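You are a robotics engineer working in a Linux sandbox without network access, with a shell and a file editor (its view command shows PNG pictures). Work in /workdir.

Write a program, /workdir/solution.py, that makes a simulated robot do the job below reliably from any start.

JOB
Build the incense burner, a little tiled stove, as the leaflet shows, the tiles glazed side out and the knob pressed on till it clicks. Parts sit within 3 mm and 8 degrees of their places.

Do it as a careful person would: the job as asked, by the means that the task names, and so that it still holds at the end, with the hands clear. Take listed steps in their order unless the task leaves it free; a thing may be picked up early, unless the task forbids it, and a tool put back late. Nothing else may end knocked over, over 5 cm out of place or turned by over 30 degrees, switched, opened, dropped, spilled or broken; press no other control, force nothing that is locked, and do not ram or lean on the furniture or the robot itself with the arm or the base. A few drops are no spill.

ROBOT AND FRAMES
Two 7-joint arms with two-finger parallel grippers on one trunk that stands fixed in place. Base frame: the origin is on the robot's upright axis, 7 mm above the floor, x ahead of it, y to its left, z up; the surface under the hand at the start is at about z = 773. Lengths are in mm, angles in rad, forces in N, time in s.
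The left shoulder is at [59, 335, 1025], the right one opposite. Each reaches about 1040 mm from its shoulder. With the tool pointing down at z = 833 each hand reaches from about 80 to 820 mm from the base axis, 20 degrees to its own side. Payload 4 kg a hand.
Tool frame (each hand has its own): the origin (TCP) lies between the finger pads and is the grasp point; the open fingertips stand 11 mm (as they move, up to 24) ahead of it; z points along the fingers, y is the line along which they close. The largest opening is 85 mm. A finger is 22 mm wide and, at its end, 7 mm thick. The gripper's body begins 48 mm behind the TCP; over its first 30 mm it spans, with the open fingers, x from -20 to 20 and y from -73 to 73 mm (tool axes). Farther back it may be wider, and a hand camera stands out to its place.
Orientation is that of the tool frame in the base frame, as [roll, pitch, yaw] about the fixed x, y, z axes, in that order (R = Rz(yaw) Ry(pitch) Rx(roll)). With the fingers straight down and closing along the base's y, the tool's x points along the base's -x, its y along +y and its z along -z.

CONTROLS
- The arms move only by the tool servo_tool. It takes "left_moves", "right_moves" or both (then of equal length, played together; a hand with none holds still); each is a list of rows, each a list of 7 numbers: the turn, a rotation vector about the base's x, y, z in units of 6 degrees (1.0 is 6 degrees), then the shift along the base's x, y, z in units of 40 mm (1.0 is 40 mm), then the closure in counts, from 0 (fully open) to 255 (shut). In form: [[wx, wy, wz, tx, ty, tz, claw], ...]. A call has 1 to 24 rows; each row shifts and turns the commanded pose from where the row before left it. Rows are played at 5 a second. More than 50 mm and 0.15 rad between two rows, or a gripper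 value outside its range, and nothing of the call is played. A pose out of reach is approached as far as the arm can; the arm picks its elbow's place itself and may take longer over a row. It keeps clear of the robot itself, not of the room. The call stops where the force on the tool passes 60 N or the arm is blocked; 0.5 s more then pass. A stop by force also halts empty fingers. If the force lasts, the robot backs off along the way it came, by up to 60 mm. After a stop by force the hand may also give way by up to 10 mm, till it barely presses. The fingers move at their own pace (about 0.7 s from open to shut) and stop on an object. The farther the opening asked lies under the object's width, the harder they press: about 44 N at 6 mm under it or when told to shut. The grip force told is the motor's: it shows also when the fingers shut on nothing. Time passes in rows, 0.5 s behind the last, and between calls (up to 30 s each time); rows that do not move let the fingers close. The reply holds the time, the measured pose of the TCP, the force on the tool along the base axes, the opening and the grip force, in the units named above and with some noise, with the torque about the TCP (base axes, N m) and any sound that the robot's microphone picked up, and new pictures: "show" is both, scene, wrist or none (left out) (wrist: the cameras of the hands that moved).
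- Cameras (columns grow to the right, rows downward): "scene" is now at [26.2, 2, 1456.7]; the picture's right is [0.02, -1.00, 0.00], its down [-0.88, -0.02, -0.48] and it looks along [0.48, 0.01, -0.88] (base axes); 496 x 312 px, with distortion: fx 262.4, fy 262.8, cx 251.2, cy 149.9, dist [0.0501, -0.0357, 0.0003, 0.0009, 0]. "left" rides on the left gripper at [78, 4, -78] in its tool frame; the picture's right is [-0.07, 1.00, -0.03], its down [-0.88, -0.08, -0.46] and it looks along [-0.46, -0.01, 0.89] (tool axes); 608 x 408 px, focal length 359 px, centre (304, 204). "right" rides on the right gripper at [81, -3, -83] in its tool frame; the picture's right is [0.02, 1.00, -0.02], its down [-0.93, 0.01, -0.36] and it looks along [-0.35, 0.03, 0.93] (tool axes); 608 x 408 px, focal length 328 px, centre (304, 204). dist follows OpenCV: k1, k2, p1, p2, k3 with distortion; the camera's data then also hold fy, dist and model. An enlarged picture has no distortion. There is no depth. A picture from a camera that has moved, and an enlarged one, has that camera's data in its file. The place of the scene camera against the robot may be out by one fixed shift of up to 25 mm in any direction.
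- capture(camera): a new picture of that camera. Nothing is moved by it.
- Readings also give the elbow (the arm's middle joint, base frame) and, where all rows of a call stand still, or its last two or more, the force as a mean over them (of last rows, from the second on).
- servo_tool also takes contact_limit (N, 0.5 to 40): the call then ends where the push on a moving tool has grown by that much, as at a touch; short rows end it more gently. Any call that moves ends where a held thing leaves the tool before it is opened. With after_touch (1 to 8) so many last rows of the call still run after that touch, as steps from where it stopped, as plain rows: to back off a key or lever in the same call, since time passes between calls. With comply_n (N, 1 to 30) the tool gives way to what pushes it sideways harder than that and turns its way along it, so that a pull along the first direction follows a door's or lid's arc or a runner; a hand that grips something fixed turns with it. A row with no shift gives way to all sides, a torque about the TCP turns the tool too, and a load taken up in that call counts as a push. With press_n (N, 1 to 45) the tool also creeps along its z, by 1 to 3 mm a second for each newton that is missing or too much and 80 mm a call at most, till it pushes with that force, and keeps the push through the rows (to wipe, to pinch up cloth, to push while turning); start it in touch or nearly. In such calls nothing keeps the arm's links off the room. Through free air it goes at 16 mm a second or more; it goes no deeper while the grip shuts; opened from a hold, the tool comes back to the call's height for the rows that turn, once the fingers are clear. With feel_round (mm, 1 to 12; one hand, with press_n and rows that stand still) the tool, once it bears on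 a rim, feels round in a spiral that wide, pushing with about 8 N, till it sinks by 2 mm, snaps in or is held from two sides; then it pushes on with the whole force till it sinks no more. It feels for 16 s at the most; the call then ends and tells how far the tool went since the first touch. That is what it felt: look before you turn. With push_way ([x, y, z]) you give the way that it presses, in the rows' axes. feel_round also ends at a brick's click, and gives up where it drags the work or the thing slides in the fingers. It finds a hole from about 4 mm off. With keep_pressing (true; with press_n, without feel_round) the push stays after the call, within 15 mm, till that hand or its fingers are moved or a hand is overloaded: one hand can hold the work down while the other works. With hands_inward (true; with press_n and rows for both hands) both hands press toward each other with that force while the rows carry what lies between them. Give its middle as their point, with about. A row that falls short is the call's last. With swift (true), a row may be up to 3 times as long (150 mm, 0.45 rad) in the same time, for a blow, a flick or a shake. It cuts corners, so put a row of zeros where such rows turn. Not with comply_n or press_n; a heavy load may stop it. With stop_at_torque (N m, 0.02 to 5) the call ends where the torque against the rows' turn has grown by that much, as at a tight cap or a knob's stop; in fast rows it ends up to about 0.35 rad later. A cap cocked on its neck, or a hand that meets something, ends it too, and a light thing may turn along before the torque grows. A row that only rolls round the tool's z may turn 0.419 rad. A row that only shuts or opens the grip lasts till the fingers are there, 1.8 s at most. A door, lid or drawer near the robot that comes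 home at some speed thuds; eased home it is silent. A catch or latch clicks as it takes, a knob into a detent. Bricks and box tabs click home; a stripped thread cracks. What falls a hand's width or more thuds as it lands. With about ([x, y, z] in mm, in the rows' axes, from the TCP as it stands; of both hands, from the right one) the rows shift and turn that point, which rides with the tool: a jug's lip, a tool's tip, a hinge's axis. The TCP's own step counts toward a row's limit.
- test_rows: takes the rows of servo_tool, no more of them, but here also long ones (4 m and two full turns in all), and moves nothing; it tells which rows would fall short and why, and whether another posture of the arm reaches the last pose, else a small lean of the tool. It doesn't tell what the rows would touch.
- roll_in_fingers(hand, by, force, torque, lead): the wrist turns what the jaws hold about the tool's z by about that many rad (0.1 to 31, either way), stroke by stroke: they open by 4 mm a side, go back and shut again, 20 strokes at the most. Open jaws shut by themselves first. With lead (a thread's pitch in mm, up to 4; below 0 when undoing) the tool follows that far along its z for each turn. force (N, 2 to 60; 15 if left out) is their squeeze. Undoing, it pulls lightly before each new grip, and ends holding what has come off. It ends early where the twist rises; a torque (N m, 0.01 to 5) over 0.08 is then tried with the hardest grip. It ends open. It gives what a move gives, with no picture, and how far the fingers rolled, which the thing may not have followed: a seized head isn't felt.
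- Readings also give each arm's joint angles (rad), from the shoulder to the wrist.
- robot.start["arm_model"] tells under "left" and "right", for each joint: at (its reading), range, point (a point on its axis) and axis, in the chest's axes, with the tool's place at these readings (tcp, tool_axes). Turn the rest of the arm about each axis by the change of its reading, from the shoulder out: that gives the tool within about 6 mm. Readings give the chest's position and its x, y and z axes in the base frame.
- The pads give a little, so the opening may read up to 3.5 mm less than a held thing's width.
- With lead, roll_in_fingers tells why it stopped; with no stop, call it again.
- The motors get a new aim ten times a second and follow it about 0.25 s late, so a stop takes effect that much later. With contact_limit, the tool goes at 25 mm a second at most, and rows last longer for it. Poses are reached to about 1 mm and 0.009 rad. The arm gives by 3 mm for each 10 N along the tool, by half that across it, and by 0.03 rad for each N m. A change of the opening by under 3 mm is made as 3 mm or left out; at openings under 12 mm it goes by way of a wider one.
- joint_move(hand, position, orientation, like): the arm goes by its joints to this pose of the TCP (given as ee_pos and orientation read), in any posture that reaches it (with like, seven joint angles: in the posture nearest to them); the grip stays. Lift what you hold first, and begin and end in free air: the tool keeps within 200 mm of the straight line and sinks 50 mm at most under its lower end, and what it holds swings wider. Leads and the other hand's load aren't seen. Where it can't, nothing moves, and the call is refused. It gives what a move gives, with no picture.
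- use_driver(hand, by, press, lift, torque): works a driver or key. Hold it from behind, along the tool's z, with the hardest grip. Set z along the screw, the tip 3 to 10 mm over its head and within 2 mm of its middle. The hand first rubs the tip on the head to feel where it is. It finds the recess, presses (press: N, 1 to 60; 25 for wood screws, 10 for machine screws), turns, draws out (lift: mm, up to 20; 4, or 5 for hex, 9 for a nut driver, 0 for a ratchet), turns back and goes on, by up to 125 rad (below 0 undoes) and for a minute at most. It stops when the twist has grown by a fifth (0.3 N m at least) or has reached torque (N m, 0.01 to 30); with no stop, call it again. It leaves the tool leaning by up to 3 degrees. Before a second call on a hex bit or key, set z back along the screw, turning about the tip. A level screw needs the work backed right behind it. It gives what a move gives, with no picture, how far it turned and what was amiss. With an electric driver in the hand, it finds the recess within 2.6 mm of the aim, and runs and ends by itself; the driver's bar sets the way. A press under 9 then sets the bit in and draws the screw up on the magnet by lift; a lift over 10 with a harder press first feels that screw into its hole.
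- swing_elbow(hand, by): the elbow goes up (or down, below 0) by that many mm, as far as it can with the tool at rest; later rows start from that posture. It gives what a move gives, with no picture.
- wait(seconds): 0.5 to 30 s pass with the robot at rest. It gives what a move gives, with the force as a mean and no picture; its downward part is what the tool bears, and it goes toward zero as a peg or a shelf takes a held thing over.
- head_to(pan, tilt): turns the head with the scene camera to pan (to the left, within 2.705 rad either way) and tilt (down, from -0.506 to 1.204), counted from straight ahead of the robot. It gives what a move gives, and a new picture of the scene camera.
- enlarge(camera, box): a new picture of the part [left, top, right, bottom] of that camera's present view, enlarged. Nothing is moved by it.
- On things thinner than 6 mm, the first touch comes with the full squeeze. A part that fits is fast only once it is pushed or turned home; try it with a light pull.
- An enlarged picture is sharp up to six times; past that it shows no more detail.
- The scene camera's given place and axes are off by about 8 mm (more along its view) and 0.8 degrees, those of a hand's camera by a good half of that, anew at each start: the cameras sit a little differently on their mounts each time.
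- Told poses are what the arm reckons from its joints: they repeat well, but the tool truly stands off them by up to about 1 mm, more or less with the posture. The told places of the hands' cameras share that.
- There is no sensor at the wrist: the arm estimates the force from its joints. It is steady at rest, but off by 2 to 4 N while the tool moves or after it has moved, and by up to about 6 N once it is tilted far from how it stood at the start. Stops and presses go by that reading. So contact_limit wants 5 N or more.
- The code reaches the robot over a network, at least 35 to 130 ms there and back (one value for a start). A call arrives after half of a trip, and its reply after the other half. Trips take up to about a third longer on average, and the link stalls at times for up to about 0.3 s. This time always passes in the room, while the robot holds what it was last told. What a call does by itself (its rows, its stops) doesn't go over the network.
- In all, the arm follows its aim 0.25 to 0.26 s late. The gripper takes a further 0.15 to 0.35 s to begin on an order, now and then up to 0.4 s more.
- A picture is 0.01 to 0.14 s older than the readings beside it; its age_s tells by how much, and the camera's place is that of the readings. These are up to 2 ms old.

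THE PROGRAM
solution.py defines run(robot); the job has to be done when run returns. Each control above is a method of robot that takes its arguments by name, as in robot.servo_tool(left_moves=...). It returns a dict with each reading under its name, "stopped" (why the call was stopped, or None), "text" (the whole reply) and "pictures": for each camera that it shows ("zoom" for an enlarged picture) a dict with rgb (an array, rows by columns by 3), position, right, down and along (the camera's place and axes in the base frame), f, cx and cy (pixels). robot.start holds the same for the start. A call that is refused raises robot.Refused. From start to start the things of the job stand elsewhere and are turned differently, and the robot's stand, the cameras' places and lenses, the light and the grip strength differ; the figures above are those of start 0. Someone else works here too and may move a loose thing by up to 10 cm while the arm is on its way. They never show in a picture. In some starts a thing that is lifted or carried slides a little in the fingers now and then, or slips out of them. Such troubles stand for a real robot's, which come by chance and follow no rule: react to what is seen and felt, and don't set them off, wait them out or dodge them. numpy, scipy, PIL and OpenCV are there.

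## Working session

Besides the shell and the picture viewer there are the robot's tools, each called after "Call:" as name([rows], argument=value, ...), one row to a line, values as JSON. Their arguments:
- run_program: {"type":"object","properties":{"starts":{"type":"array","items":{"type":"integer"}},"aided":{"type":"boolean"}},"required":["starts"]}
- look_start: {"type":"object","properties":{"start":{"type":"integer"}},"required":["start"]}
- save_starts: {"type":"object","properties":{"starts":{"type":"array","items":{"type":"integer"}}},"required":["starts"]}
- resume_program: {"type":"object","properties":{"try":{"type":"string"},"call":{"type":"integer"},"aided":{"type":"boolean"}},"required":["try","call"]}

Start 0 reads:
time_s: 0.0
left_ee_pos: [409.9, 208.1, 1091.4]
left_orientation: [-3.142, -0.003, -3.14]
left_contact_force: [0.0, 0.0, 0.0]
left_moment: [0.0, 0.0, 0.0]
left_finger_gap: 85.2
left_grip_force: 0.1
left_joint angles: [-0.232, 0.197, -0.693, 1.541, 0.124, 1.452, 2.676]
left_elbow: [134.9, 355.1, 1438.1]
right_ee_pos: [487.1, -241.6, 1037.5]
right_orientation: [-3.142, 0.0, -3.141]
right_contact_force: [0.0, 0.0, 0.0]
right_moment: [0.0, 0.0, 0.0]
right_finger_gap: 85.2
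right_grip_force: 0.0
right_joint angles: [-0.36, 0.442, -0.853, 1.482, 0.335, 1.37, 2.627]
right_elbow: [220.9, -399.0, 1406.9]
chest position: [-0.1, 0.1, 1024.9]
chest axes: [[1.0, -0.0001, 0.0], [0.0001, 1.0, 0.0], [0.0, 0.0, 1.0]]
head pan, tilt: [0.024, 1.07]
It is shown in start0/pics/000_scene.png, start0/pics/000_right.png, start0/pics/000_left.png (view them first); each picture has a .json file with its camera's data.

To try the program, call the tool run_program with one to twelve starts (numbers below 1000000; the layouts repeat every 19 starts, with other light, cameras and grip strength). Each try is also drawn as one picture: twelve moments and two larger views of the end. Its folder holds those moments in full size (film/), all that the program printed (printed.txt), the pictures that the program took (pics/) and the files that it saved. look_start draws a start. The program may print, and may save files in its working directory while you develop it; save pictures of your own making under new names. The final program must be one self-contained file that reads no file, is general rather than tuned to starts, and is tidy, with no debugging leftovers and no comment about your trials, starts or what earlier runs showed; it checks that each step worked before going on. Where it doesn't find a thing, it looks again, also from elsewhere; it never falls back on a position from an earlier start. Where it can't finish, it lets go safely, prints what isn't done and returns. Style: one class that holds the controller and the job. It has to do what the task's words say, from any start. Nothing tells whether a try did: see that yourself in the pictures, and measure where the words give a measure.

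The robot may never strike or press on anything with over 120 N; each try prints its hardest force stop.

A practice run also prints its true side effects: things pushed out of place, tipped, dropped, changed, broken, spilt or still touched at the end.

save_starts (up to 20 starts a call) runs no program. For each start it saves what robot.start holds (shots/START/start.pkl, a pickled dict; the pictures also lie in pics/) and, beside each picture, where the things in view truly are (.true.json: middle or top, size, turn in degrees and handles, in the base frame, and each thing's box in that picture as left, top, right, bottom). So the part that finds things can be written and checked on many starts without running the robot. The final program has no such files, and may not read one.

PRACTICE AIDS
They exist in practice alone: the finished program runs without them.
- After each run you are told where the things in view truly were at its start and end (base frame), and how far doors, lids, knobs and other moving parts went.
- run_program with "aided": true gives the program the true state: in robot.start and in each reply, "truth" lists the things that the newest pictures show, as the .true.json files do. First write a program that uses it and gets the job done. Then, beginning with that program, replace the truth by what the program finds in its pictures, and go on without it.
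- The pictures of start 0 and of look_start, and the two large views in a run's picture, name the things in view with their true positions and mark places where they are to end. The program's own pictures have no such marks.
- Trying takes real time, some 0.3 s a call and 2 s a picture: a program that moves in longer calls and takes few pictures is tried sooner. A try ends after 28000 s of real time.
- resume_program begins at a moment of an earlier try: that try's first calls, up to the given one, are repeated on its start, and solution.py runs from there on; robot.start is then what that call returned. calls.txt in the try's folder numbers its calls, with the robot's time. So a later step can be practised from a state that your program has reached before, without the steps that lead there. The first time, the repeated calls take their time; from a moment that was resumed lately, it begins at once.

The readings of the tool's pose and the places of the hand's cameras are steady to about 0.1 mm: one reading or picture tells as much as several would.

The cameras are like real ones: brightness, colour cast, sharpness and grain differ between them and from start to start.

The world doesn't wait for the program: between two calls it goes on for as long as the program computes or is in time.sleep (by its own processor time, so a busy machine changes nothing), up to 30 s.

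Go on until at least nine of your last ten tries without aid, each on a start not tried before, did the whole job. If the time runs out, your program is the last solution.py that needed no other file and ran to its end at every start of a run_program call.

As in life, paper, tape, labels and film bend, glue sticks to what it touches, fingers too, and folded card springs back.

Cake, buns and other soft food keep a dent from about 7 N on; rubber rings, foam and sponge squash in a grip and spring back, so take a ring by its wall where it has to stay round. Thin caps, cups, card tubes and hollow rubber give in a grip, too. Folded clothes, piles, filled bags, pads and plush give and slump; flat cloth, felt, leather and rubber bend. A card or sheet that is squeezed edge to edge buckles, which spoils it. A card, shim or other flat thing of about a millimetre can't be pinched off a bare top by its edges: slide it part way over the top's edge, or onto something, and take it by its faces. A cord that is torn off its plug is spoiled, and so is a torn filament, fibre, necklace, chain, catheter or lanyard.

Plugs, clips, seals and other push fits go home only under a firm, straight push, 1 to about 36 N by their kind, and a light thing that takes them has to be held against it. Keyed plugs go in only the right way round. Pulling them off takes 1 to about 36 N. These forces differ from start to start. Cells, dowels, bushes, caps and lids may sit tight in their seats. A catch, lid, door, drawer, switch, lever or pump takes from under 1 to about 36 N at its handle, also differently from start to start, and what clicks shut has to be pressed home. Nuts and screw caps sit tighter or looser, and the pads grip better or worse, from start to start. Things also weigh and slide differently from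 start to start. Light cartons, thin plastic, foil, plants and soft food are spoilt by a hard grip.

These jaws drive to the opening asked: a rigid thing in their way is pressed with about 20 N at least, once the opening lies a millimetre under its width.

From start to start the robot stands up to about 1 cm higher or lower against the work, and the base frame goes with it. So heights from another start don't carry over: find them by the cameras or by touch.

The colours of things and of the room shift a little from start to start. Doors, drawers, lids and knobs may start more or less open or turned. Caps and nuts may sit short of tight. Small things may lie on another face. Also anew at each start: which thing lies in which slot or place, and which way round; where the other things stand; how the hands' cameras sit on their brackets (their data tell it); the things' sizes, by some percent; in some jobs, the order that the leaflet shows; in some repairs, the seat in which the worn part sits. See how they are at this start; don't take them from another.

```bash
cd /workdir; ls -laR . | head -50; cat start0/pics/*.json; nproc; free -g
```

```text
.:
total 16
drwxr-xr-x  4 agent agent 4096 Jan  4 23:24 .
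drwxr-xr-x 22 root  root  4096 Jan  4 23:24 ..
drwxr-xr-x  2 agent agent 4096 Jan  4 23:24 pics
drwxr-xr-x  3 agent agent 4096 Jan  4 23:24 start0

./pics:
total 8
drwxr-xr-x 2 agent agent 4096 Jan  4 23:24 .
drwxr-xr-x 4 agent agent 4096 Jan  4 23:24 ..

./start0:
total 12
drwxr-xr-x 3 agent agent 4096 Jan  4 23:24 .
drwxr-xr-x 4 agent agent 4096 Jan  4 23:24 ..
drwxr-xr-x 2 agent agent 4096 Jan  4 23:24 pics

./start0/pics:
total 968
drwxr-xr-x 2 agent agent   4096 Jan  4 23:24 .
drwxr-xr-x 3 agent agent   4096 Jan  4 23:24 ..
-rw-r--r-- 1 agent agent    197 Jan  1  1970 000_left.json
-rw-r--r-- 1 agent agent 378210 Jan  1  1970 000_left.png
-rw-r--r-- 1 agent agent    197 Jan  1  1970 000_right.json
-rw-r--r-- 1 agent agent 339820 Jan  1  1970 000_right.png
-rw-r--r-- 1 agent agent    271 Jan  1  1970 000_scene.json
-rw-r--r-- 1 agent agent 249624 Jan  1  1970 000_scene.png
{"position": [332.4, 211.6, 1170.2], "right": [0.0695, 0.9971, 0.0307], "down": [0.8844, -0.0758, 0.4604], "along": [0.4615, -0.0049, -0.8871], "f": 359.0, "cx": 304.0, "cy": 204.0, "age_s": 0.037}{"position": [406.8, -244.2, 1118.7], "right": [-0.0252, 0.9995, 0.0235], "down": [0.9346, 0.0152, 0.3553], "along": [0.3547, 0.0309, -0.9344], "f": 327.8, "cx": 304.0, "cy": 204.0, "age_s": 0.049}{"position": [26.2, 2.0, 1456.7], "right": [0.0248, -0.9997, 0.0], "down": [-0.8769, -0.0218, -0.4803], "along": [0.4801, 0.0119, -0.8771], "f": 262.4, "cx": 251.2, "cy": 149.9, "fy": 262.8, "dist": [0.0501, -0.0357, 0.0003, 0.0009, 0], "model": "radial", "age_s": 0.036}2
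               total        used        free      shared  buff/cache   available
Mem:               3           0           3           0           0           3
Swap:              0           0           0
```

View /workdir/start0/pics/000_scene.png

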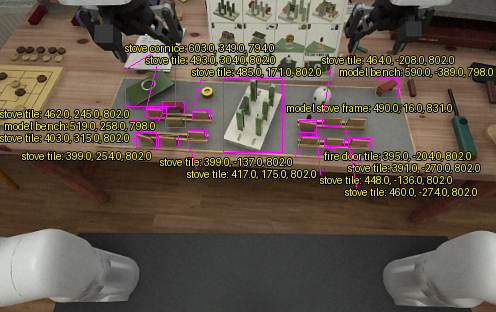

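View /workdir/start0/pics/000_right.png

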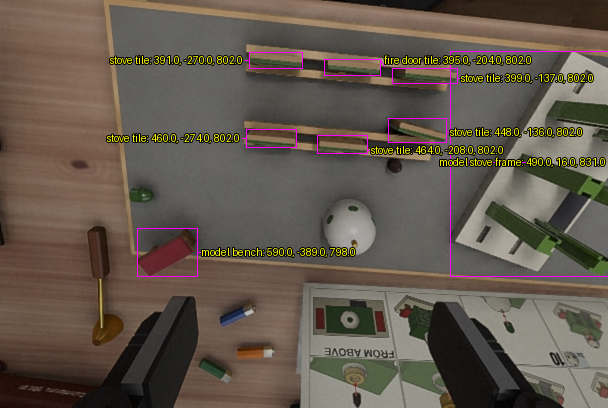

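View /workdir/start0/pics/000_left.png

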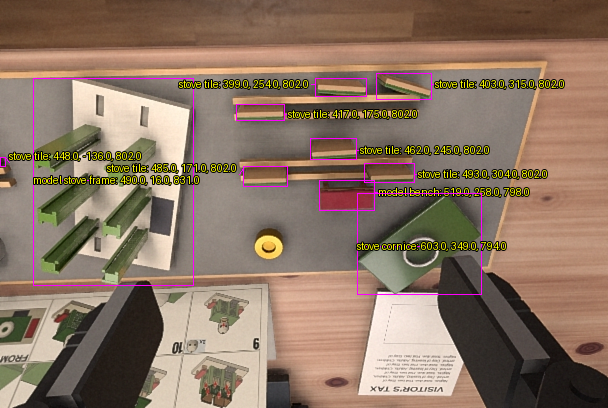

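Call:
save_starts(starts=[0,1,2,3,4,5,6,7,8])

```text
shots/0: start.pkl, pics/000_scene.true.json, pics/000_right.true.json, pics/000_left.true.json
shots/1: start.pkl, pics/000_scene.true.json, pics/000_right.true.json, pics/000_left.true.json
shots/2: start.pkl, pics/000_scene.true.json, pics/000_right.true.json, pics/000_left.true.json
shots/3: start.pkl, pics/000_scene.true.json, pics/000_right.true.json, pics/000_left.true.json
shots/4: start.pkl, pics/000_scene.true.json, pics/000_right.true.json, pics/000_left.true.json
shots/5: start.pkl, pics/000_scene.true.json, pics/000_right.true.json, pics/000_left.true.json
shots/6: start.pkl, pics/000_scene.true.json, pics/000_right.true.json, pics/000_left.true.json
shots/7: start.pkl, pics/000_scene.true.json, pics/000_right.true.json, pics/000_left.true.json
shots/8: start.pkl, pics/000_scene.true.json, pics/000_right.true.json, pics/000_left.true.json
```

Call:
look_start(start=1)

```text
time_s: 0.0
left_ee_pos: [437.1, 142.9, 1106.2]
left_orientation: [-3.141, 0.0, -3.14]
left_contact_force: [0.0, 0.0, 0.0]
left_moment: [0.0, 0.0, 0.0]
left_finger_gap: 85.2
left_grip_force: 0.1
left_joint angles: [0.002, 0.323, -0.66, 1.347, 0.195, 1.538, 2.498]
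left_elbow: [190.0, 336.0, 1424.9]
right_ee_pos: [488.6, -237.7, 1072.0]
right_orientation: [-3.141, 0.0, 3.142]
right_contact_force: [0.0, 0.0, 0.0]
right_moment: [0.0, 0.0, 0.0]
right_finger_gap: 85.2
right_grip_force: 0.1
right_joint angles: [-0.367, 0.44, -0.904, 1.384, 0.342, 1.48, 2.62]
right_elbow: [220.0, -400.0, 1408.1]
chest position: [0.1, -0.2, 1024.7]
chest axes: [[1.0, 0.0002, 0.0], [-0.0002, 1.0, 0.0], [0.0, 0.0, 1.0]]
head pan, tilt: [0.138, 0.909]
pictures: runs/002_start1/pics/000_scene.png, runs/002_start1/pics/000_right.png, runs/002_start1/pics/000_left.png
```

```bash
cd /workdir; for c in scene right left; do echo $c; python3 -c "
import json
d=json.load(open('shots/0/pics/000_$c.true.json'))
if isinstance(d,dict):
  for k,v in d.items():
    if isinstance(v,list):
      for x in v: print(k,x)
    else: print(k,v)
else:
  for x in d: print(x)
"; done; python3 -c "
import pickle
d=pickle.load(open('shots/0/start.pkl','rb'))
for k,v in d.items():
  if k!='pictures': print(k,v)
print({k:(list(v.keys())) for k,v in d['pictures'].items()})
"; python3 -V; pip list 2>/dev/null
```

```text
scene
time_s 0.0
things {'name': 'model stove frame', 'centre': [490.0, 16.0, 831.0], 'size': [208.0, 112.0, 99.0], 'yaw': 161.0, 'tilt': 0, 'foot_top_z': [781.0, 880.0], 'box': [223, 78, 282, 152]}
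things {'name': 'model bench', 'centre': [519.0, 258.0, 798.0], 'size': [23.0, 61.0, 33.0], 'yaw': -3.0, 'tilt': 0, 'foot_top_z': [781.0, 815.0], 'box': [162, 101, 184, 113]}
things {'name': 'model bench', 'centre': [590.0, -389.0, 798.0], 'size': [23.0, 61.0, 33.0], 'yaw': 32.0, 'tilt': 0, 'foot_top_z': [781.0, 815.0], 'box': [375, 78, 398, 97]}
things {'name': 'fire door tile', 'centre': [395.0, -204.0, 802.0], 'size': [45.0, 9.0, 41.0], 'yaw': 87.0, 'tilt': 0, 'foot_top_z': [781.0, 823.0], 'box': [324, 137, 344, 146]}
things {'name': 'stove tile', 'centre': [399.0, 254.0, 802.0], 'size': [45.0, 8.0, 41.0], 'yaw': 82.0, 'tilt': 0, 'foot_top_z': [781.0, 823.0], 'box': [158, 135, 178, 147]}
things {'name': 'stove tile', 'centre': [403.0, 315.0, 802.0], 'size': [45.0, 8.0, 41.0], 'yaw': 71.0, 'tilt': 0, 'foot_top_z': [781.0, 823.0], 'box': [136, 132, 156, 147]}
things {'name': 'stove tile', 'centre': [399.0, -137.0, 802.0], 'size': [45.0, 8.0, 41.0], 'yaw': 87.0, 'tilt': 0, 'foot_top_z': [781.0, 823.0], 'box': [299, 136, 319, 145]}
things {'name': 'stove tile', 'centre': [417.0, 175.0, 802.0], 'size': [45.0, 8.0, 41.0], 'yaw': 87.0, 'tilt': 0, 'foot_top_z': [781.0, 823.0], 'box': [187, 130, 206, 139]}
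things {'name': 'stove tile', 'centre': [391.0, -270.0, 802.0], 'size': [45.0, 8.0, 41.0], 'yaw': 87.0, 'tilt': 0, 'foot_top_z': [781.0, 823.0], 'box': [348, 138, 370, 147]}
things {'name': 'stove tile', 'centre': [485.0, 171.0, 802.0], 'size': [45.0, 8.0, 41.0], 'yaw': 87.0, 'tilt': 0, 'foot_top_z': [781.0, 823.0], 'box': [192, 110, 210, 119]}
things {'name': 'stove tile', 'centre': [462.0, 245.0, 802.0], 'size': [45.0, 8.0, 41.0], 'yaw': 89.0, 'tilt': 0, 'foot_top_z': [781.0, 823.0], 'box': [165, 117, 185, 127]}
things {'name': 'stove tile', 'centre': [493.0, 304.0, 802.0], 'size': [45.0, 8.0, 41.0], 'yaw': 87.0, 'tilt': 0, 'foot_top_z': [781.0, 823.0], 'box': [146, 108, 166, 117]}
things {'name': 'stove tile', 'centre': [448.0, -136.0, 802.0], 'size': [45.0, 8.0, 41.0], 'yaw': 78.0, 'tilt': 0, 'foot_top_z': [781.0, 823.0], 'box': [299, 120, 316, 132]}
things {'name': 'stove tile', 'centre': [464.0, -208.0, 802.0], 'size': [45.0, 8.0, 41.0], 'yaw': 87.0, 'tilt': 0, 'foot_top_z': [781.0, 823.0], 'box': [322, 117, 341, 126]}
things {'name': 'stove tile', 'centre': [460.0, -274.0, 802.0], 'size': [45.0, 8.0, 41.0], 'yaw': 87.0, 'tilt': 0, 'foot_top_z': [781.0, 823.0], 'box': [345, 117, 367, 127]}
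things {'name': 'stove cornice', 'centre': [603.0, 349.0, 794.0], 'size': [135.0, 80.0, 24.0], 'yaw': 130.0, 'tilt': 0, 'foot_top_z': [781.0, 806.0], 'box': [125, 69, 175, 106]}
right
time_s 0.0
things {'name': 'model stove frame', 'centre': [490.0, 16.0, 831.0], 'size': [208.0, 112.0, 99.0], 'yaw': 161.0, 'tilt': 0, 'foot_top_z': [781.0, 880.0], 'box': [450, 51, 608, 276]}
things {'name': 'model bench', 'centre': [519.0, 258.0, 798.0], 'size': [23.0, 61.0, 33.0], 'yaw': -3.0, 'tilt': 0, 'foot_top_z': [781.0, 815.0]}
things {'name': 'model bench', 'centre': [590.0, -389.0, 798.0], 'size': [23.0, 61.0, 33.0], 'yaw': 32.0, 'tilt': 0, 'foot_top_z': [781.0, 815.0], 'box': [137, 228, 197, 276]}
things {'name': 'fire door tile', 'centre': [395.0, -204.0, 802.0], 'size': [45.0, 9.0, 41.0], 'yaw': 87.0, 'tilt': 0, 'foot_top_z': [781.0, 823.0], 'box': [324, 59, 380, 75]}
things {'name': 'stove tile', 'centre': [399.0, 254.0, 802.0], 'size': [45.0, 8.0, 41.0], 'yaw': 82.0, 'tilt': 0, 'foot_top_z': [781.0, 823.0]}
things {'name': 'stove tile', 'centre': [403.0, 315.0, 802.0], 'size': [45.0, 8.0, 41.0], 'yaw': 71.0, 'tilt': 0, 'foot_top_z': [781.0, 823.0]}
things {'name': 'stove tile', 'centre': [399.0, -137.0, 802.0], 'size': [45.0, 8.0, 41.0], 'yaw': 87.0, 'tilt': 0, 'foot_top_z': [781.0, 823.0], 'box': [392, 68, 457, 83]}
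things {'name': 'stove tile', 'centre': [417.0, 175.0, 802.0], 'size': [45.0, 8.0, 41.0], 'yaw': 87.0, 'tilt': 0, 'foot_top_z': [781.0, 823.0]}
things {'name': 'stove tile', 'centre': [391.0, -270.0, 802.0], 'size': [45.0, 8.0, 41.0], 'yaw': 87.0, 'tilt': 0, 'foot_top_z': [781.0, 823.0], 'box': [249, 52, 302, 68]}
things {'name': 'stove tile', 'centre': [485.0, 171.0, 802.0], 'size': [45.0, 8.0, 41.0], 'yaw': 87.0, 'tilt': 0, 'foot_top_z': [781.0, 823.0]}
things {'name': 'stove tile', 'centre': [462.0, 245.0, 802.0], 'size': [45.0, 8.0, 41.0], 'yaw': 89.0, 'tilt': 0, 'foot_top_z': [781.0, 823.0]}
things {'name': 'stove tile', 'centre': [493.0, 304.0, 802.0], 'size': [45.0, 8.0, 41.0], 'yaw': 87.0, 'tilt': 0, 'foot_top_z': [781.0, 823.0]}
things {'name': 'stove tile', 'centre': [448.0, -136.0, 802.0], 'size': [45.0, 8.0, 41.0], 'yaw': 78.0, 'tilt': 0, 'foot_top_z': [781.0, 823.0], 'box': [388, 118, 446, 142]}
things {'name': 'stove tile', 'centre': [464.0, -208.0, 802.0], 'size': [45.0, 8.0, 41.0], 'yaw': 87.0, 'tilt': 0, 'foot_top_z': [781.0, 823.0], 'box': [317, 135, 367, 153]}
things {'name': 'stove tile', 'centre': [460.0, -274.0, 802.0], 'size': [45.0, 8.0, 41.0], 'yaw': 87.0, 'tilt': 0, 'foot_top_z': [781.0, 823.0], 'box': [246, 129, 296, 147]}
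things {'name': 'stove cornice', 'centre': [603.0, 349.0, 794.0], 'size': [135.0, 80.0, 24.0], 'yaw': 130.0, 'tilt': 0, 'foot_top_z': [781.0, 806.0]}
left
time_s 0.0
things {'name': 'model stove frame', 'centre': [490.0, 16.0, 831.0], 'size': [208.0, 112.0, 99.0], 'yaw': 161.0, 'tilt': 0, 'foot_top_z': [781.0, 880.0], 'box': [33, 78, 193, 285]}
things {'name': 'model bench', 'centre': [519.0, 258.0, 798.0], 'size': [23.0, 61.0, 33.0], 'yaw': -3.0, 'tilt': 0, 'foot_top_z': [781.0, 815.0], 'box': [319, 180, 374, 210]}
things {'name': 'model bench', 'centre': [590.0, -389.0, 798.0], 'size': [23.0, 61.0, 33.0], 'yaw': 32.0, 'tilt': 0, 'foot_top_z': [781.0, 815.0]}
things {'name': 'fire door tile', 'centre': [395.0, -204.0, 802.0], 'size': [45.0, 9.0, 41.0], 'yaw': 87.0, 'tilt': 0, 'foot_top_z': [781.0, 823.0]}
things {'name': 'stove tile', 'centre': [399.0, 254.0, 802.0], 'size': [45.0, 8.0, 41.0], 'yaw': 82.0, 'tilt': 0, 'foot_top_z': [781.0, 823.0], 'box': [315, 78, 366, 96]}
things {'name': 'stove tile', 'centre': [403.0, 315.0, 802.0], 'size': [45.0, 8.0, 41.0], 'yaw': 71.0, 'tilt': 0, 'foot_top_z': [781.0, 823.0], 'box': [376, 73, 431, 99]}
things {'name': 'stove tile', 'centre': [399.0, -137.0, 802.0], 'size': [45.0, 8.0, 41.0], 'yaw': 87.0, 'tilt': 0, 'foot_top_z': [781.0, 823.0]}
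things {'name': 'stove tile', 'centre': [417.0, 175.0, 802.0], 'size': [45.0, 8.0, 41.0], 'yaw': 87.0, 'tilt': 0, 'foot_top_z': [781.0, 823.0], 'box': [236, 104, 284, 120]}
things {'name': 'stove tile', 'centre': [391.0, -270.0, 802.0], 'size': [45.0, 8.0, 41.0], 'yaw': 87.0, 'tilt': 0, 'foot_top_z': [781.0, 823.0]}
things {'name': 'stove tile', 'centre': [485.0, 171.0, 802.0], 'size': [45.0, 8.0, 41.0], 'yaw': 87.0, 'tilt': 0, 'foot_top_z': [781.0, 823.0], 'box': [243, 166, 287, 186]}
things {'name': 'stove tile', 'centre': [462.0, 245.0, 802.0], 'size': [45.0, 8.0, 41.0], 'yaw': 89.0, 'tilt': 0, 'foot_top_z': [781.0, 823.0], 'box': [310, 138, 356, 159]}
things {'name': 'stove tile', 'centre': [493.0, 304.0, 802.0], 'size': [45.0, 8.0, 41.0], 'yaw': 87.0, 'tilt': 0, 'foot_top_z': [781.0, 823.0], 'box': [364, 163, 414, 182]}
things {'name': 'stove tile', 'centre': [448.0, -136.0, 802.0], 'size': [45.0, 8.0, 41.0], 'yaw': 78.0, 'tilt': 0, 'foot_top_z': [781.0, 823.0], 'box': [0, 157, 5, 166]}
things {'name': 'stove tile', 'centre': [464.0, -208.0, 802.0], 'size': [45.0, 8.0, 41.0], 'yaw': 87.0, 'tilt': 0, 'foot_top_z': [781.0, 823.0]}
things {'name': 'stove tile', 'centre': [460.0, -274.0, 802.0], 'size': [45.0, 8.0, 41.0], 'yaw': 87.0, 'tilt': 0, 'foot_top_z': [781.0, 823.0]}
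things {'name': 'stove cornice', 'centre': [603.0, 349.0, 794.0], 'size': [135.0, 80.0, 24.0], 'yaw': 130.0, 'tilt': 0, 'foot_top_z': [781.0, 806.0], 'box': [357, 193, 481, 294]}
stopped None
text time_s: 0.0
left_ee_pos: [409.9, 208.1, 1091.4]
left_orientation: [-3.142, -0.003, -3.14]
left_contact_force: [0.0, 0.0, 0.0]
left_moment: [0.0, 0.0, 0.0]
left_finger_gap: 85.2
left_grip_force: 0.1
left_joint angles: [-0.232, 0.197, -0.693, 1.541, 0.124, 1.452, 2.676]
left_elbow: [134.9, 355.1, 1438.1]
right_ee_pos: [487.1, -241.6, 1037.5]
right_orientation: [-3.142, 0.0, -3.141]
right_contact_force: [0.0, 0.0, 0.0]
right_moment: [0.0, 0.0, 0.0]
right_finger_gap: 85.2
right_grip_force: 0.0
right_joint angles: [-0.36, 0.442, -0.853, 1.482, 0.335, 1.37, 2.627]
right_elbow: [220.9, -399.0, 1406.9]
chest position: [-0.1, 0.1, 1024.9]
chest axes: [[1.0, -0.0001, 0.0], [0.0001, 1.0, 0.0], [0.0, 0.0, 1.0]]
head pan, tilt: [0.024, 1.07]
time_s 0.0
left_ee_pos [409.9, 208.1, 1091.4]
left_orientation [-3.142, -0.003, -3.14]
left_contact_force [0.0, 0.0, 0.0]
left_moment [0.0, 0.0, 0.0]
left_finger_gap 85.2
left_grip_force 0.1
left_joint angles [-0.232, 0.197, -0.693, 1.541, 0.124, 1.452, 2.676]
left_elbow [134.9, 355.1, 1438.1]
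right_ee_pos [487.1, -241.6, 1037.5]
right_orientation [-3.142, 0.0, -3.141]
right_contact_force [0.0, 0.0, 0.0]
right_moment [0.0, 0.0, 0.0]
right_finger_gap 85.2
right_grip_force 0.0
right_joint angles [-0.36, 0.442, -0.853, 1.482, 0.335, 1.37, 2.627]
right_elbow [220.9, -399.0, 1406.9]
chest position [-0.1, 0.1, 1024.9]
chest axes [[1.0, -0.0001, 0.0], [0.0001, 1.0, 0.0], [0.0, 0.0, 1.0]]
head pan, tilt [0.024, 1.07]
arm_model {'left': {'at': [-0.23195, 0.19757, -0.69202, 1.54043, 0.12427, 1.45176, 2.67472], 'range': [[-3.05433, 3.05433], [-2.19911, 2.19911], [-3.05433, 3.05433], [0.03491, 2.53073], [-3.05433, 3.05433], [-2.04204, 2.04204], [-3.05433, 3.05433]], 'point': [[60.0, 330.0, -128.4], [58.8, 335.2, 0.0], [97.5, 350.9, 206.3], [134.9, 354.7, 413.4], [317.0, 256.1, 388.9], [410.9, 208.7, 376.0], [410.2, 208.4, 208.6]], 'axis': [[0.0, 0.0, -1.0], [-0.2299, 0.9732, 0.0], [0.191, 0.0451, 0.9806], [0.4319, 0.8932, -0.1252], [0.8868, -0.4459, -0.1213], [0.449, 0.8935, -0.0022], [-0.0033, -0.0008, -1.0]], 'slides': [False, False, False, False, False, False, False], 'tcp': [409.8, 208.3, 66.5], 'tool_axes': [[-1.0, -0.0013, 0.0033], [-0.0013, 1.0, -0.0008], [-0.0033, -0.0008, -1.0]]}, 'right': {'at': [-0.35901, 0.4407, -0.85329, 1.48196, 0.33458, 1.36956, 2.62759], 'range': [[-3.05433, 3.05433], [-2.19911, 2.19911], [-3.05433, 3.05433], [0.03491, 2.53073], [-3.05433, 3.05433], [-2.04204, 2.04204], [-3.05433, 3.05433]], 'point': [[60.0, -330.0, -128.4], [58.1, -335.0, 0.0], [139.9, -372.5, 190.3], [221.3, -398.6, 382.6], [396.7, -292.8, 343.1], [487.0, -241.7, 322.1], [487.0, -241.6, 154.6]], 'axis': [[0.0, 0.0, 1.0], [0.3513, 0.9363, 0.0], [-0.3994, 0.1498, -0.9045], [-0.4071, 0.855, 0.3214], [-0.8536, -0.4813, 0.1991], [-0.4912, 0.871, -0.0005], [-0.0008, 0.0001, 1.0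]], 'slides': [False, False, False, False, False, False, False], 'tcp': [487.2, -241.6, 12.6], 'tool_axes': [[-1.0, 0.0006, -0.0008], [0.0006, 1.0, -0.0001], [0.0008, -0.0001, -1.0]]}}
{'scene': ['position', 'right', 'down', 'along', 'f', 'cx', 'cy', 'fy', 'dist', 'model', 'age_s', 'rgb'], 'right': ['position', 'right', 'down', 'along', 'f', 'cx', 'cy', 'age_s', 'rgb'], 'left': ['position', 'right', 'down', 'along', 'f', 'cx', 'cy', 'age_s', 'rgb']}
Python 3.13.15
```

View /workdir/runs/002_start1/pics/000_scene.png

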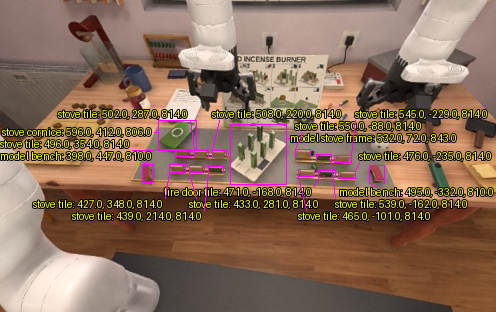

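```bash
cd /workdir; cat > solution.py <<'E'
import numpy as np
def run(robot):
    s=robot.start
    l=np.array([400,450,1100])-s['left_ee_pos']; r=np.array([400,-450,1100])-s['right_ee_pos']
    n=10
    robot.servo_tool(left_moves=[[0,0,0,*(l/40/n),0]]*n,right_moves=[[0,0,0,*(r/40/n),0]]*n)
    o=robot.head_to(pan=0.0,tilt=0.8)
    print(o['text'])
    for box in ([190,90,310,190],[195,90,255,135],[250,90,310,135],[195,125,255,170],[250,125,310,170],[195,150,255,195],[250,150,310,195]):
        o=robot.enlarge(camera='scene',box=box)
        print(o['text'], {k:(v if k!='rgb' else v.shape) for k,v in o['pictures']['zoom'].items()})
E
python3 -c "import cv2,scipy,numpy,PIL;print(cv2.__version__,scipy.__version__,numpy.__version__,PIL.__version__)"; python3 -c "import matplotlib" ; python3 -c "import torch"; python3 -c "import sklearn"; which gcc
```

```text
4.12.0 1.16.1 2.3.5 12.3.0Traceback (most recent call last):
  File "<string>", line 1, in <module>
    import matplotlib
ModuleNotFoundError: No module named 'matplotlib'
Traceback (most recent call last):
  File "<string>", line 1, in <module>
    import torch
ModuleNotFoundError: No module named 'torch'
Traceback (most recent call last):
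  File "<string>", line 1, in <module>
    import sklearn
ModuleNotFoundError: No module named 'sklearn'
which: no gcc in (/usr/local/sbin:/usr/local/bin:/usr/sbin:/usr/bin:/sbin:/bin)
```

Call:
run_program(starts=[0])

```text
start 0: the program ran to its end; ended at 5 s after 9 calls; force stops 0; side effects: none; picture: runs/003_start0/film.png
truly, at the start (base frame, mm): model stove frame middle [490.0, 16.0, 831.0], turned 161.0 degrees; model bench middle [519.0, 258.0, 798.0], turned -3.0 degrees; model bench middle [590.0, -389.0, 798.0], turned 32.0 degrees; fire door tile middle [395.0, -204.0, 802.0], turned 87.0 degrees; stove tile middle [399.0, 254.0, 802.0], turned 82.0 degrees; stove tile middle [403.0, 315.0, 802.0], turned 71.0 degrees; stove tile middle [399.0, -137.0, 802.0], turned 87.0 degrees; stove tile middle [417.0, 175.0, 802.0], turned 87.0 degrees; stove tile middle [391.0, -270.0, 802.0], turned 87.0 degrees; stove tile middle [485.0, 171.0, 802.0], turned 87.0 degrees; stove tile middle [462.0, 245.0, 802.0], turned 89.0 degrees; stove tile middle [493.0, 304.0, 802.0], turned 87.0 degrees; stove tile middle [448.0, -136.0, 802.0], turned 78.0 degrees; stove tile middle [464.0, -208.0, 802.0], turned 87.0 degrees; stove tile middle [460.0, -274.0, 802.0], turned 87.0 degrees; stove cornice middle [603.0, 349.0, 794.0], turned 130.0 degrees
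truly, at the end (base frame, mm): model stove frame middle [490.0, 16.0, 831.0], turned 161.0 degrees; model bench middle [519.0, 258.0, 798.0], turned -3.0 degrees; model bench middle [590.0, -389.0, 798.0], turned 32.0 degrees; fire door tile middle [395.0, -204.0, 802.0], turned 87.0 degrees; stove tile middle [399.0, 254.0, 802.0], turned 82.0 degrees; stove tile middle [403.0, 315.0, 802.0], turned 71.0 degrees; stove tile middle [399.0, -137.0, 802.0], turned 87.0 degrees; stove tile middle [417.0, 175.0, 802.0], turned 87.0 degrees; stove tile middle [391.0, -270.0, 802.0], turned 87.0 degrees; stove tile middle [485.0, 171.0, 802.0], turned 87.0 degrees; stove tile middle [462.0, 245.0, 802.0], turned 89.0 degrees; stove tile middle [493.0, 304.0, 802.0], turned 87.0 degrees; stove tile middle [448.0, -136.0, 802.0], turned 78.0 degrees; stove tile middle [464.0, -208.0, 802.0], turned 87.0 degrees; stove tile middle [460.0, -274.0, 802.0], turned 87.0 degrees; stove cornice middle [603.0, 349.0, 794.0], turned 130.0 degrees

right_grip_force: 0.1
right_joint angles: [-1.323, 0.387, -1.403, 1.539, 0.382, 1.538, 3.06]
right_elbow: [87.1, -481.1, 1417.0]
chest position: [-0.1, 0.1, 1024.9]
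chest axes: [[1.0, 0.0, 0.0], [0.0, 1.0, 0.0], [0.0, 0.0, 1.0]]
head pan, tilt: [0.0, 0.801]
3.13 times; it has an f, cx and cy of its own {'position': array([  49.3,    0. , 1482.1]), 'right': array([ 6.e-04, -1.e+00,  0.e+00]), 'down': array([-7.178e-01, -5.000e-04, -6.962e-01]), 'along': array([ 6.962e-01,  4.000e-04, -7.178e-01]), 'f': 820.2, 'cx': 251.6, 'cy': 186.4, 'age_s': 0.031, 'rgb': (312, 496, 3)}
6.95 times; it has an f, cx and cy of its own {'position': array([  49.3,    0. , 1482.1]), 'right': array([ 6.e-04, -1.e+00,  0.e+00]), 'down': array([-7.178e-01, -5.000e-04, -6.962e-01]), 'along': array([ 6.962e-01,  4.000e-04, -7.178e-01]), 'f': 1824.0, 'cx': 429.6, 'cy': 414.6, 'age_s': 0.035, 'rgb': (312, 496, 3)}
6.95 times; it has an f, cx and cy of its own {'position': array([  49.3,    0. , 1482.1]), 'right': array([ 6.e-04, -1.e+00,  0.e+00]), 'down': array([-7.178e-01, -5.000e-04, -6.962e-01]), 'along': array([ 6.962e-01,  4.000e-04, -7.178e-01]), 'f': 1824.0, 'cx': 48.6, 'cy': 414.6, 'age_s': 0.038, 'rgb': (312, 496, 3)}
6.94 times; it has an f, cx and cy of its own {'position': array([  49.3,    0. , 1482.1]), 'right': array([ 6.e-04, -1.e+00,  0.e+00]), 'down': array([-7.178e-01, -5.000e-04, -6.962e-01]), 'along': array([ 6.962e-01,  4.000e-04, -7.178e-01]), 'f': 1820.6, 'cx': 429.3, 'cy': 172.4, 'age_s': 0.018, 'rgb': (312, 496, 3)}
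6.94 times; it has an f, cx and cy of its own {'position': array([  49.3,    0. , 1482.1]), 'right': array([ 6.e-04, -1.e+00,  0.e+00]), 'down': array([-7.178e-01, -5.000e-04, -6.962e-01]), 'along': array([ 6.962e-01,  4.000e-04, -7.178e-01]), 'f': 1820.6, 'cx': 48.7, 'cy': 172.4, 'age_s': 0.044, 'rgb': (312, 496, 3)}
6.94 times; it has an f, cx and cy of its own {'position': array([  49.3,    0. , 1482.1]), 'right': array([ 6.e-04, -1.e+00,  0.e+00]), 'down': array([-7.178e-01, -5.000e-04, -6.962e-01]), 'along': array([ 6.962e-01,  4.000e-04, -7.178e-01]), 'f': 1820.6, 'cx': 429.3, 'cy': -0.7, 'age_s': 0.048, 'rgb': (312, 496, 3)}
6.94 times; it has an f, cx and cy of its own {'position': array([  49.3,    0. , 1482.1]), 'right': array([ 6.e-04, -1.e+00,  0.e+00]), 'down': array([-7.178e-01, -5.000e-04, -6.962e-01]), 'along': array([ 6.962e-01,  4.000e-04, -7.178e-01]), 'f': 1820.6, 'cx': 48.7, 'cy': -0.7, 'age_s': 0.017, 'rgb': (312, 496, 3)}
```

```bash
cd /workdir; ls -R runs/003_start0; cat runs/003_start0/calls.txt
```

```text
runs/003_start0:
calls.txt
film
film.png
pics
printed.txt
solution.py

runs/003_start0/film:
00_0s.png
01_0s.png
02_0s.png
03_4s.png
04_4s.png
05_4s.png
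06_4s.png
07_4s.png
08_4s.png
09_5s.png
10_5s.png
11_5s.png

runs/003_start0/pics:
000_left.json
000_left.png
000_right.json
000_right.png
000_scene.json
000_scene.png
002_scene.json
002_scene.png
003_zoom.json
003_zoom.png
004_zoom.json
004_zoom.png
005_zoom.json
005_zoom.png
006_zoom.json
006_zoom.png
007_zoom.json
007_zoom.png
008_zoom.json
008_zoom.png
009_zoom.json
009_zoom.png
1 2.9 s servo_tool
2 4.1 s head_to
3 4.2 s enlarge
4 4.2 s enlarge
5 4.3 s enlarge
6 4.4 s enlarge
7 4.5 s enlarge
8 4.5 s enlarge
9 4.6 s enlarge
```

View /workdir/runs/003_start0/film.png

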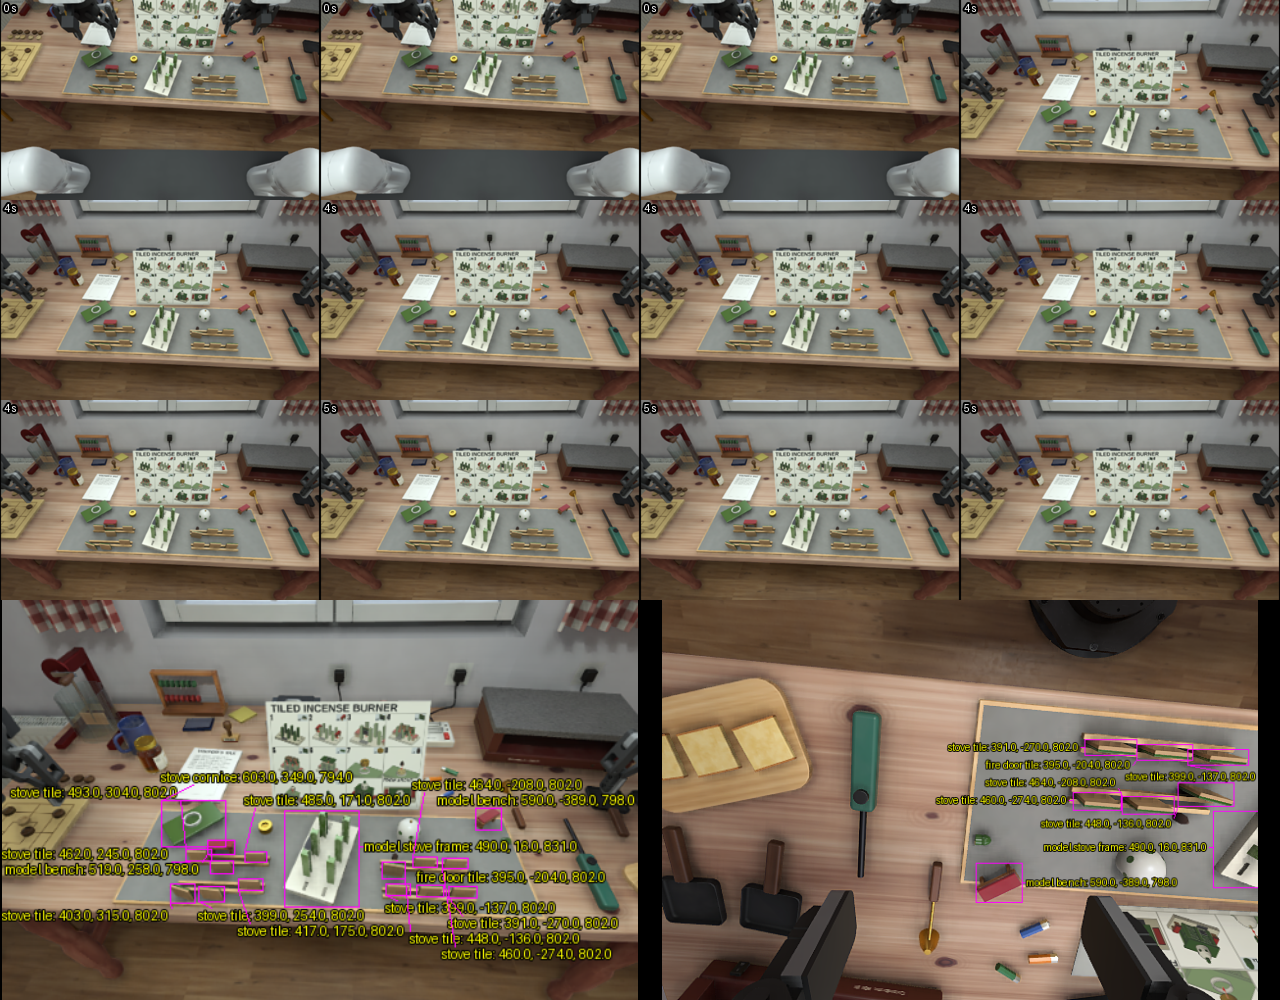

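```bash
cd /workdir; mkdir -p tmp; cat > mont.py <<'E'
import sys,cv2,numpy as np
def mont(files,out,cols=2,scale=1.0,label=True):
    ims=[cv2.imread(f) if isinstance(f,str) else f for f in files]
    ims=[cv2.resize(i,None,fx=scale,fy=scale,interpolation=cv2.INTER_CUBIC if scale>1 else cv2.INTER_AREA) for i in ims]
    h=max(i.shape[0] for i in ims); w=max(i.shape[1] for i in ims)
    rows=(len(ims)+cols-1)//cols
    M=np.zeros((rows*h,cols*w,3),np.uint8)
    for k,i in enumerate(ims):
        if label and isinstance(files[k],str): cv2.putText(i,files[k].split('/')[-1][:-4],(3,12),0,0.4,(0,255,255),1)
        M[k//cols*h:k//cols*h+i.shape[0],k%cols*w:k%cols*w+i.shape[1]]=i
    cv2.imwrite(out,M)
if __name__=='__main__':
    mont(sys.argv[4:],sys.argv[1],int(sys.argv[2]),float(sys.argv[3]))
E
python3 mont.py tmp/a.png 2 1.5 runs/003_start0/pics/00[4-9]_zoom.png
```

```text
(no output)
```

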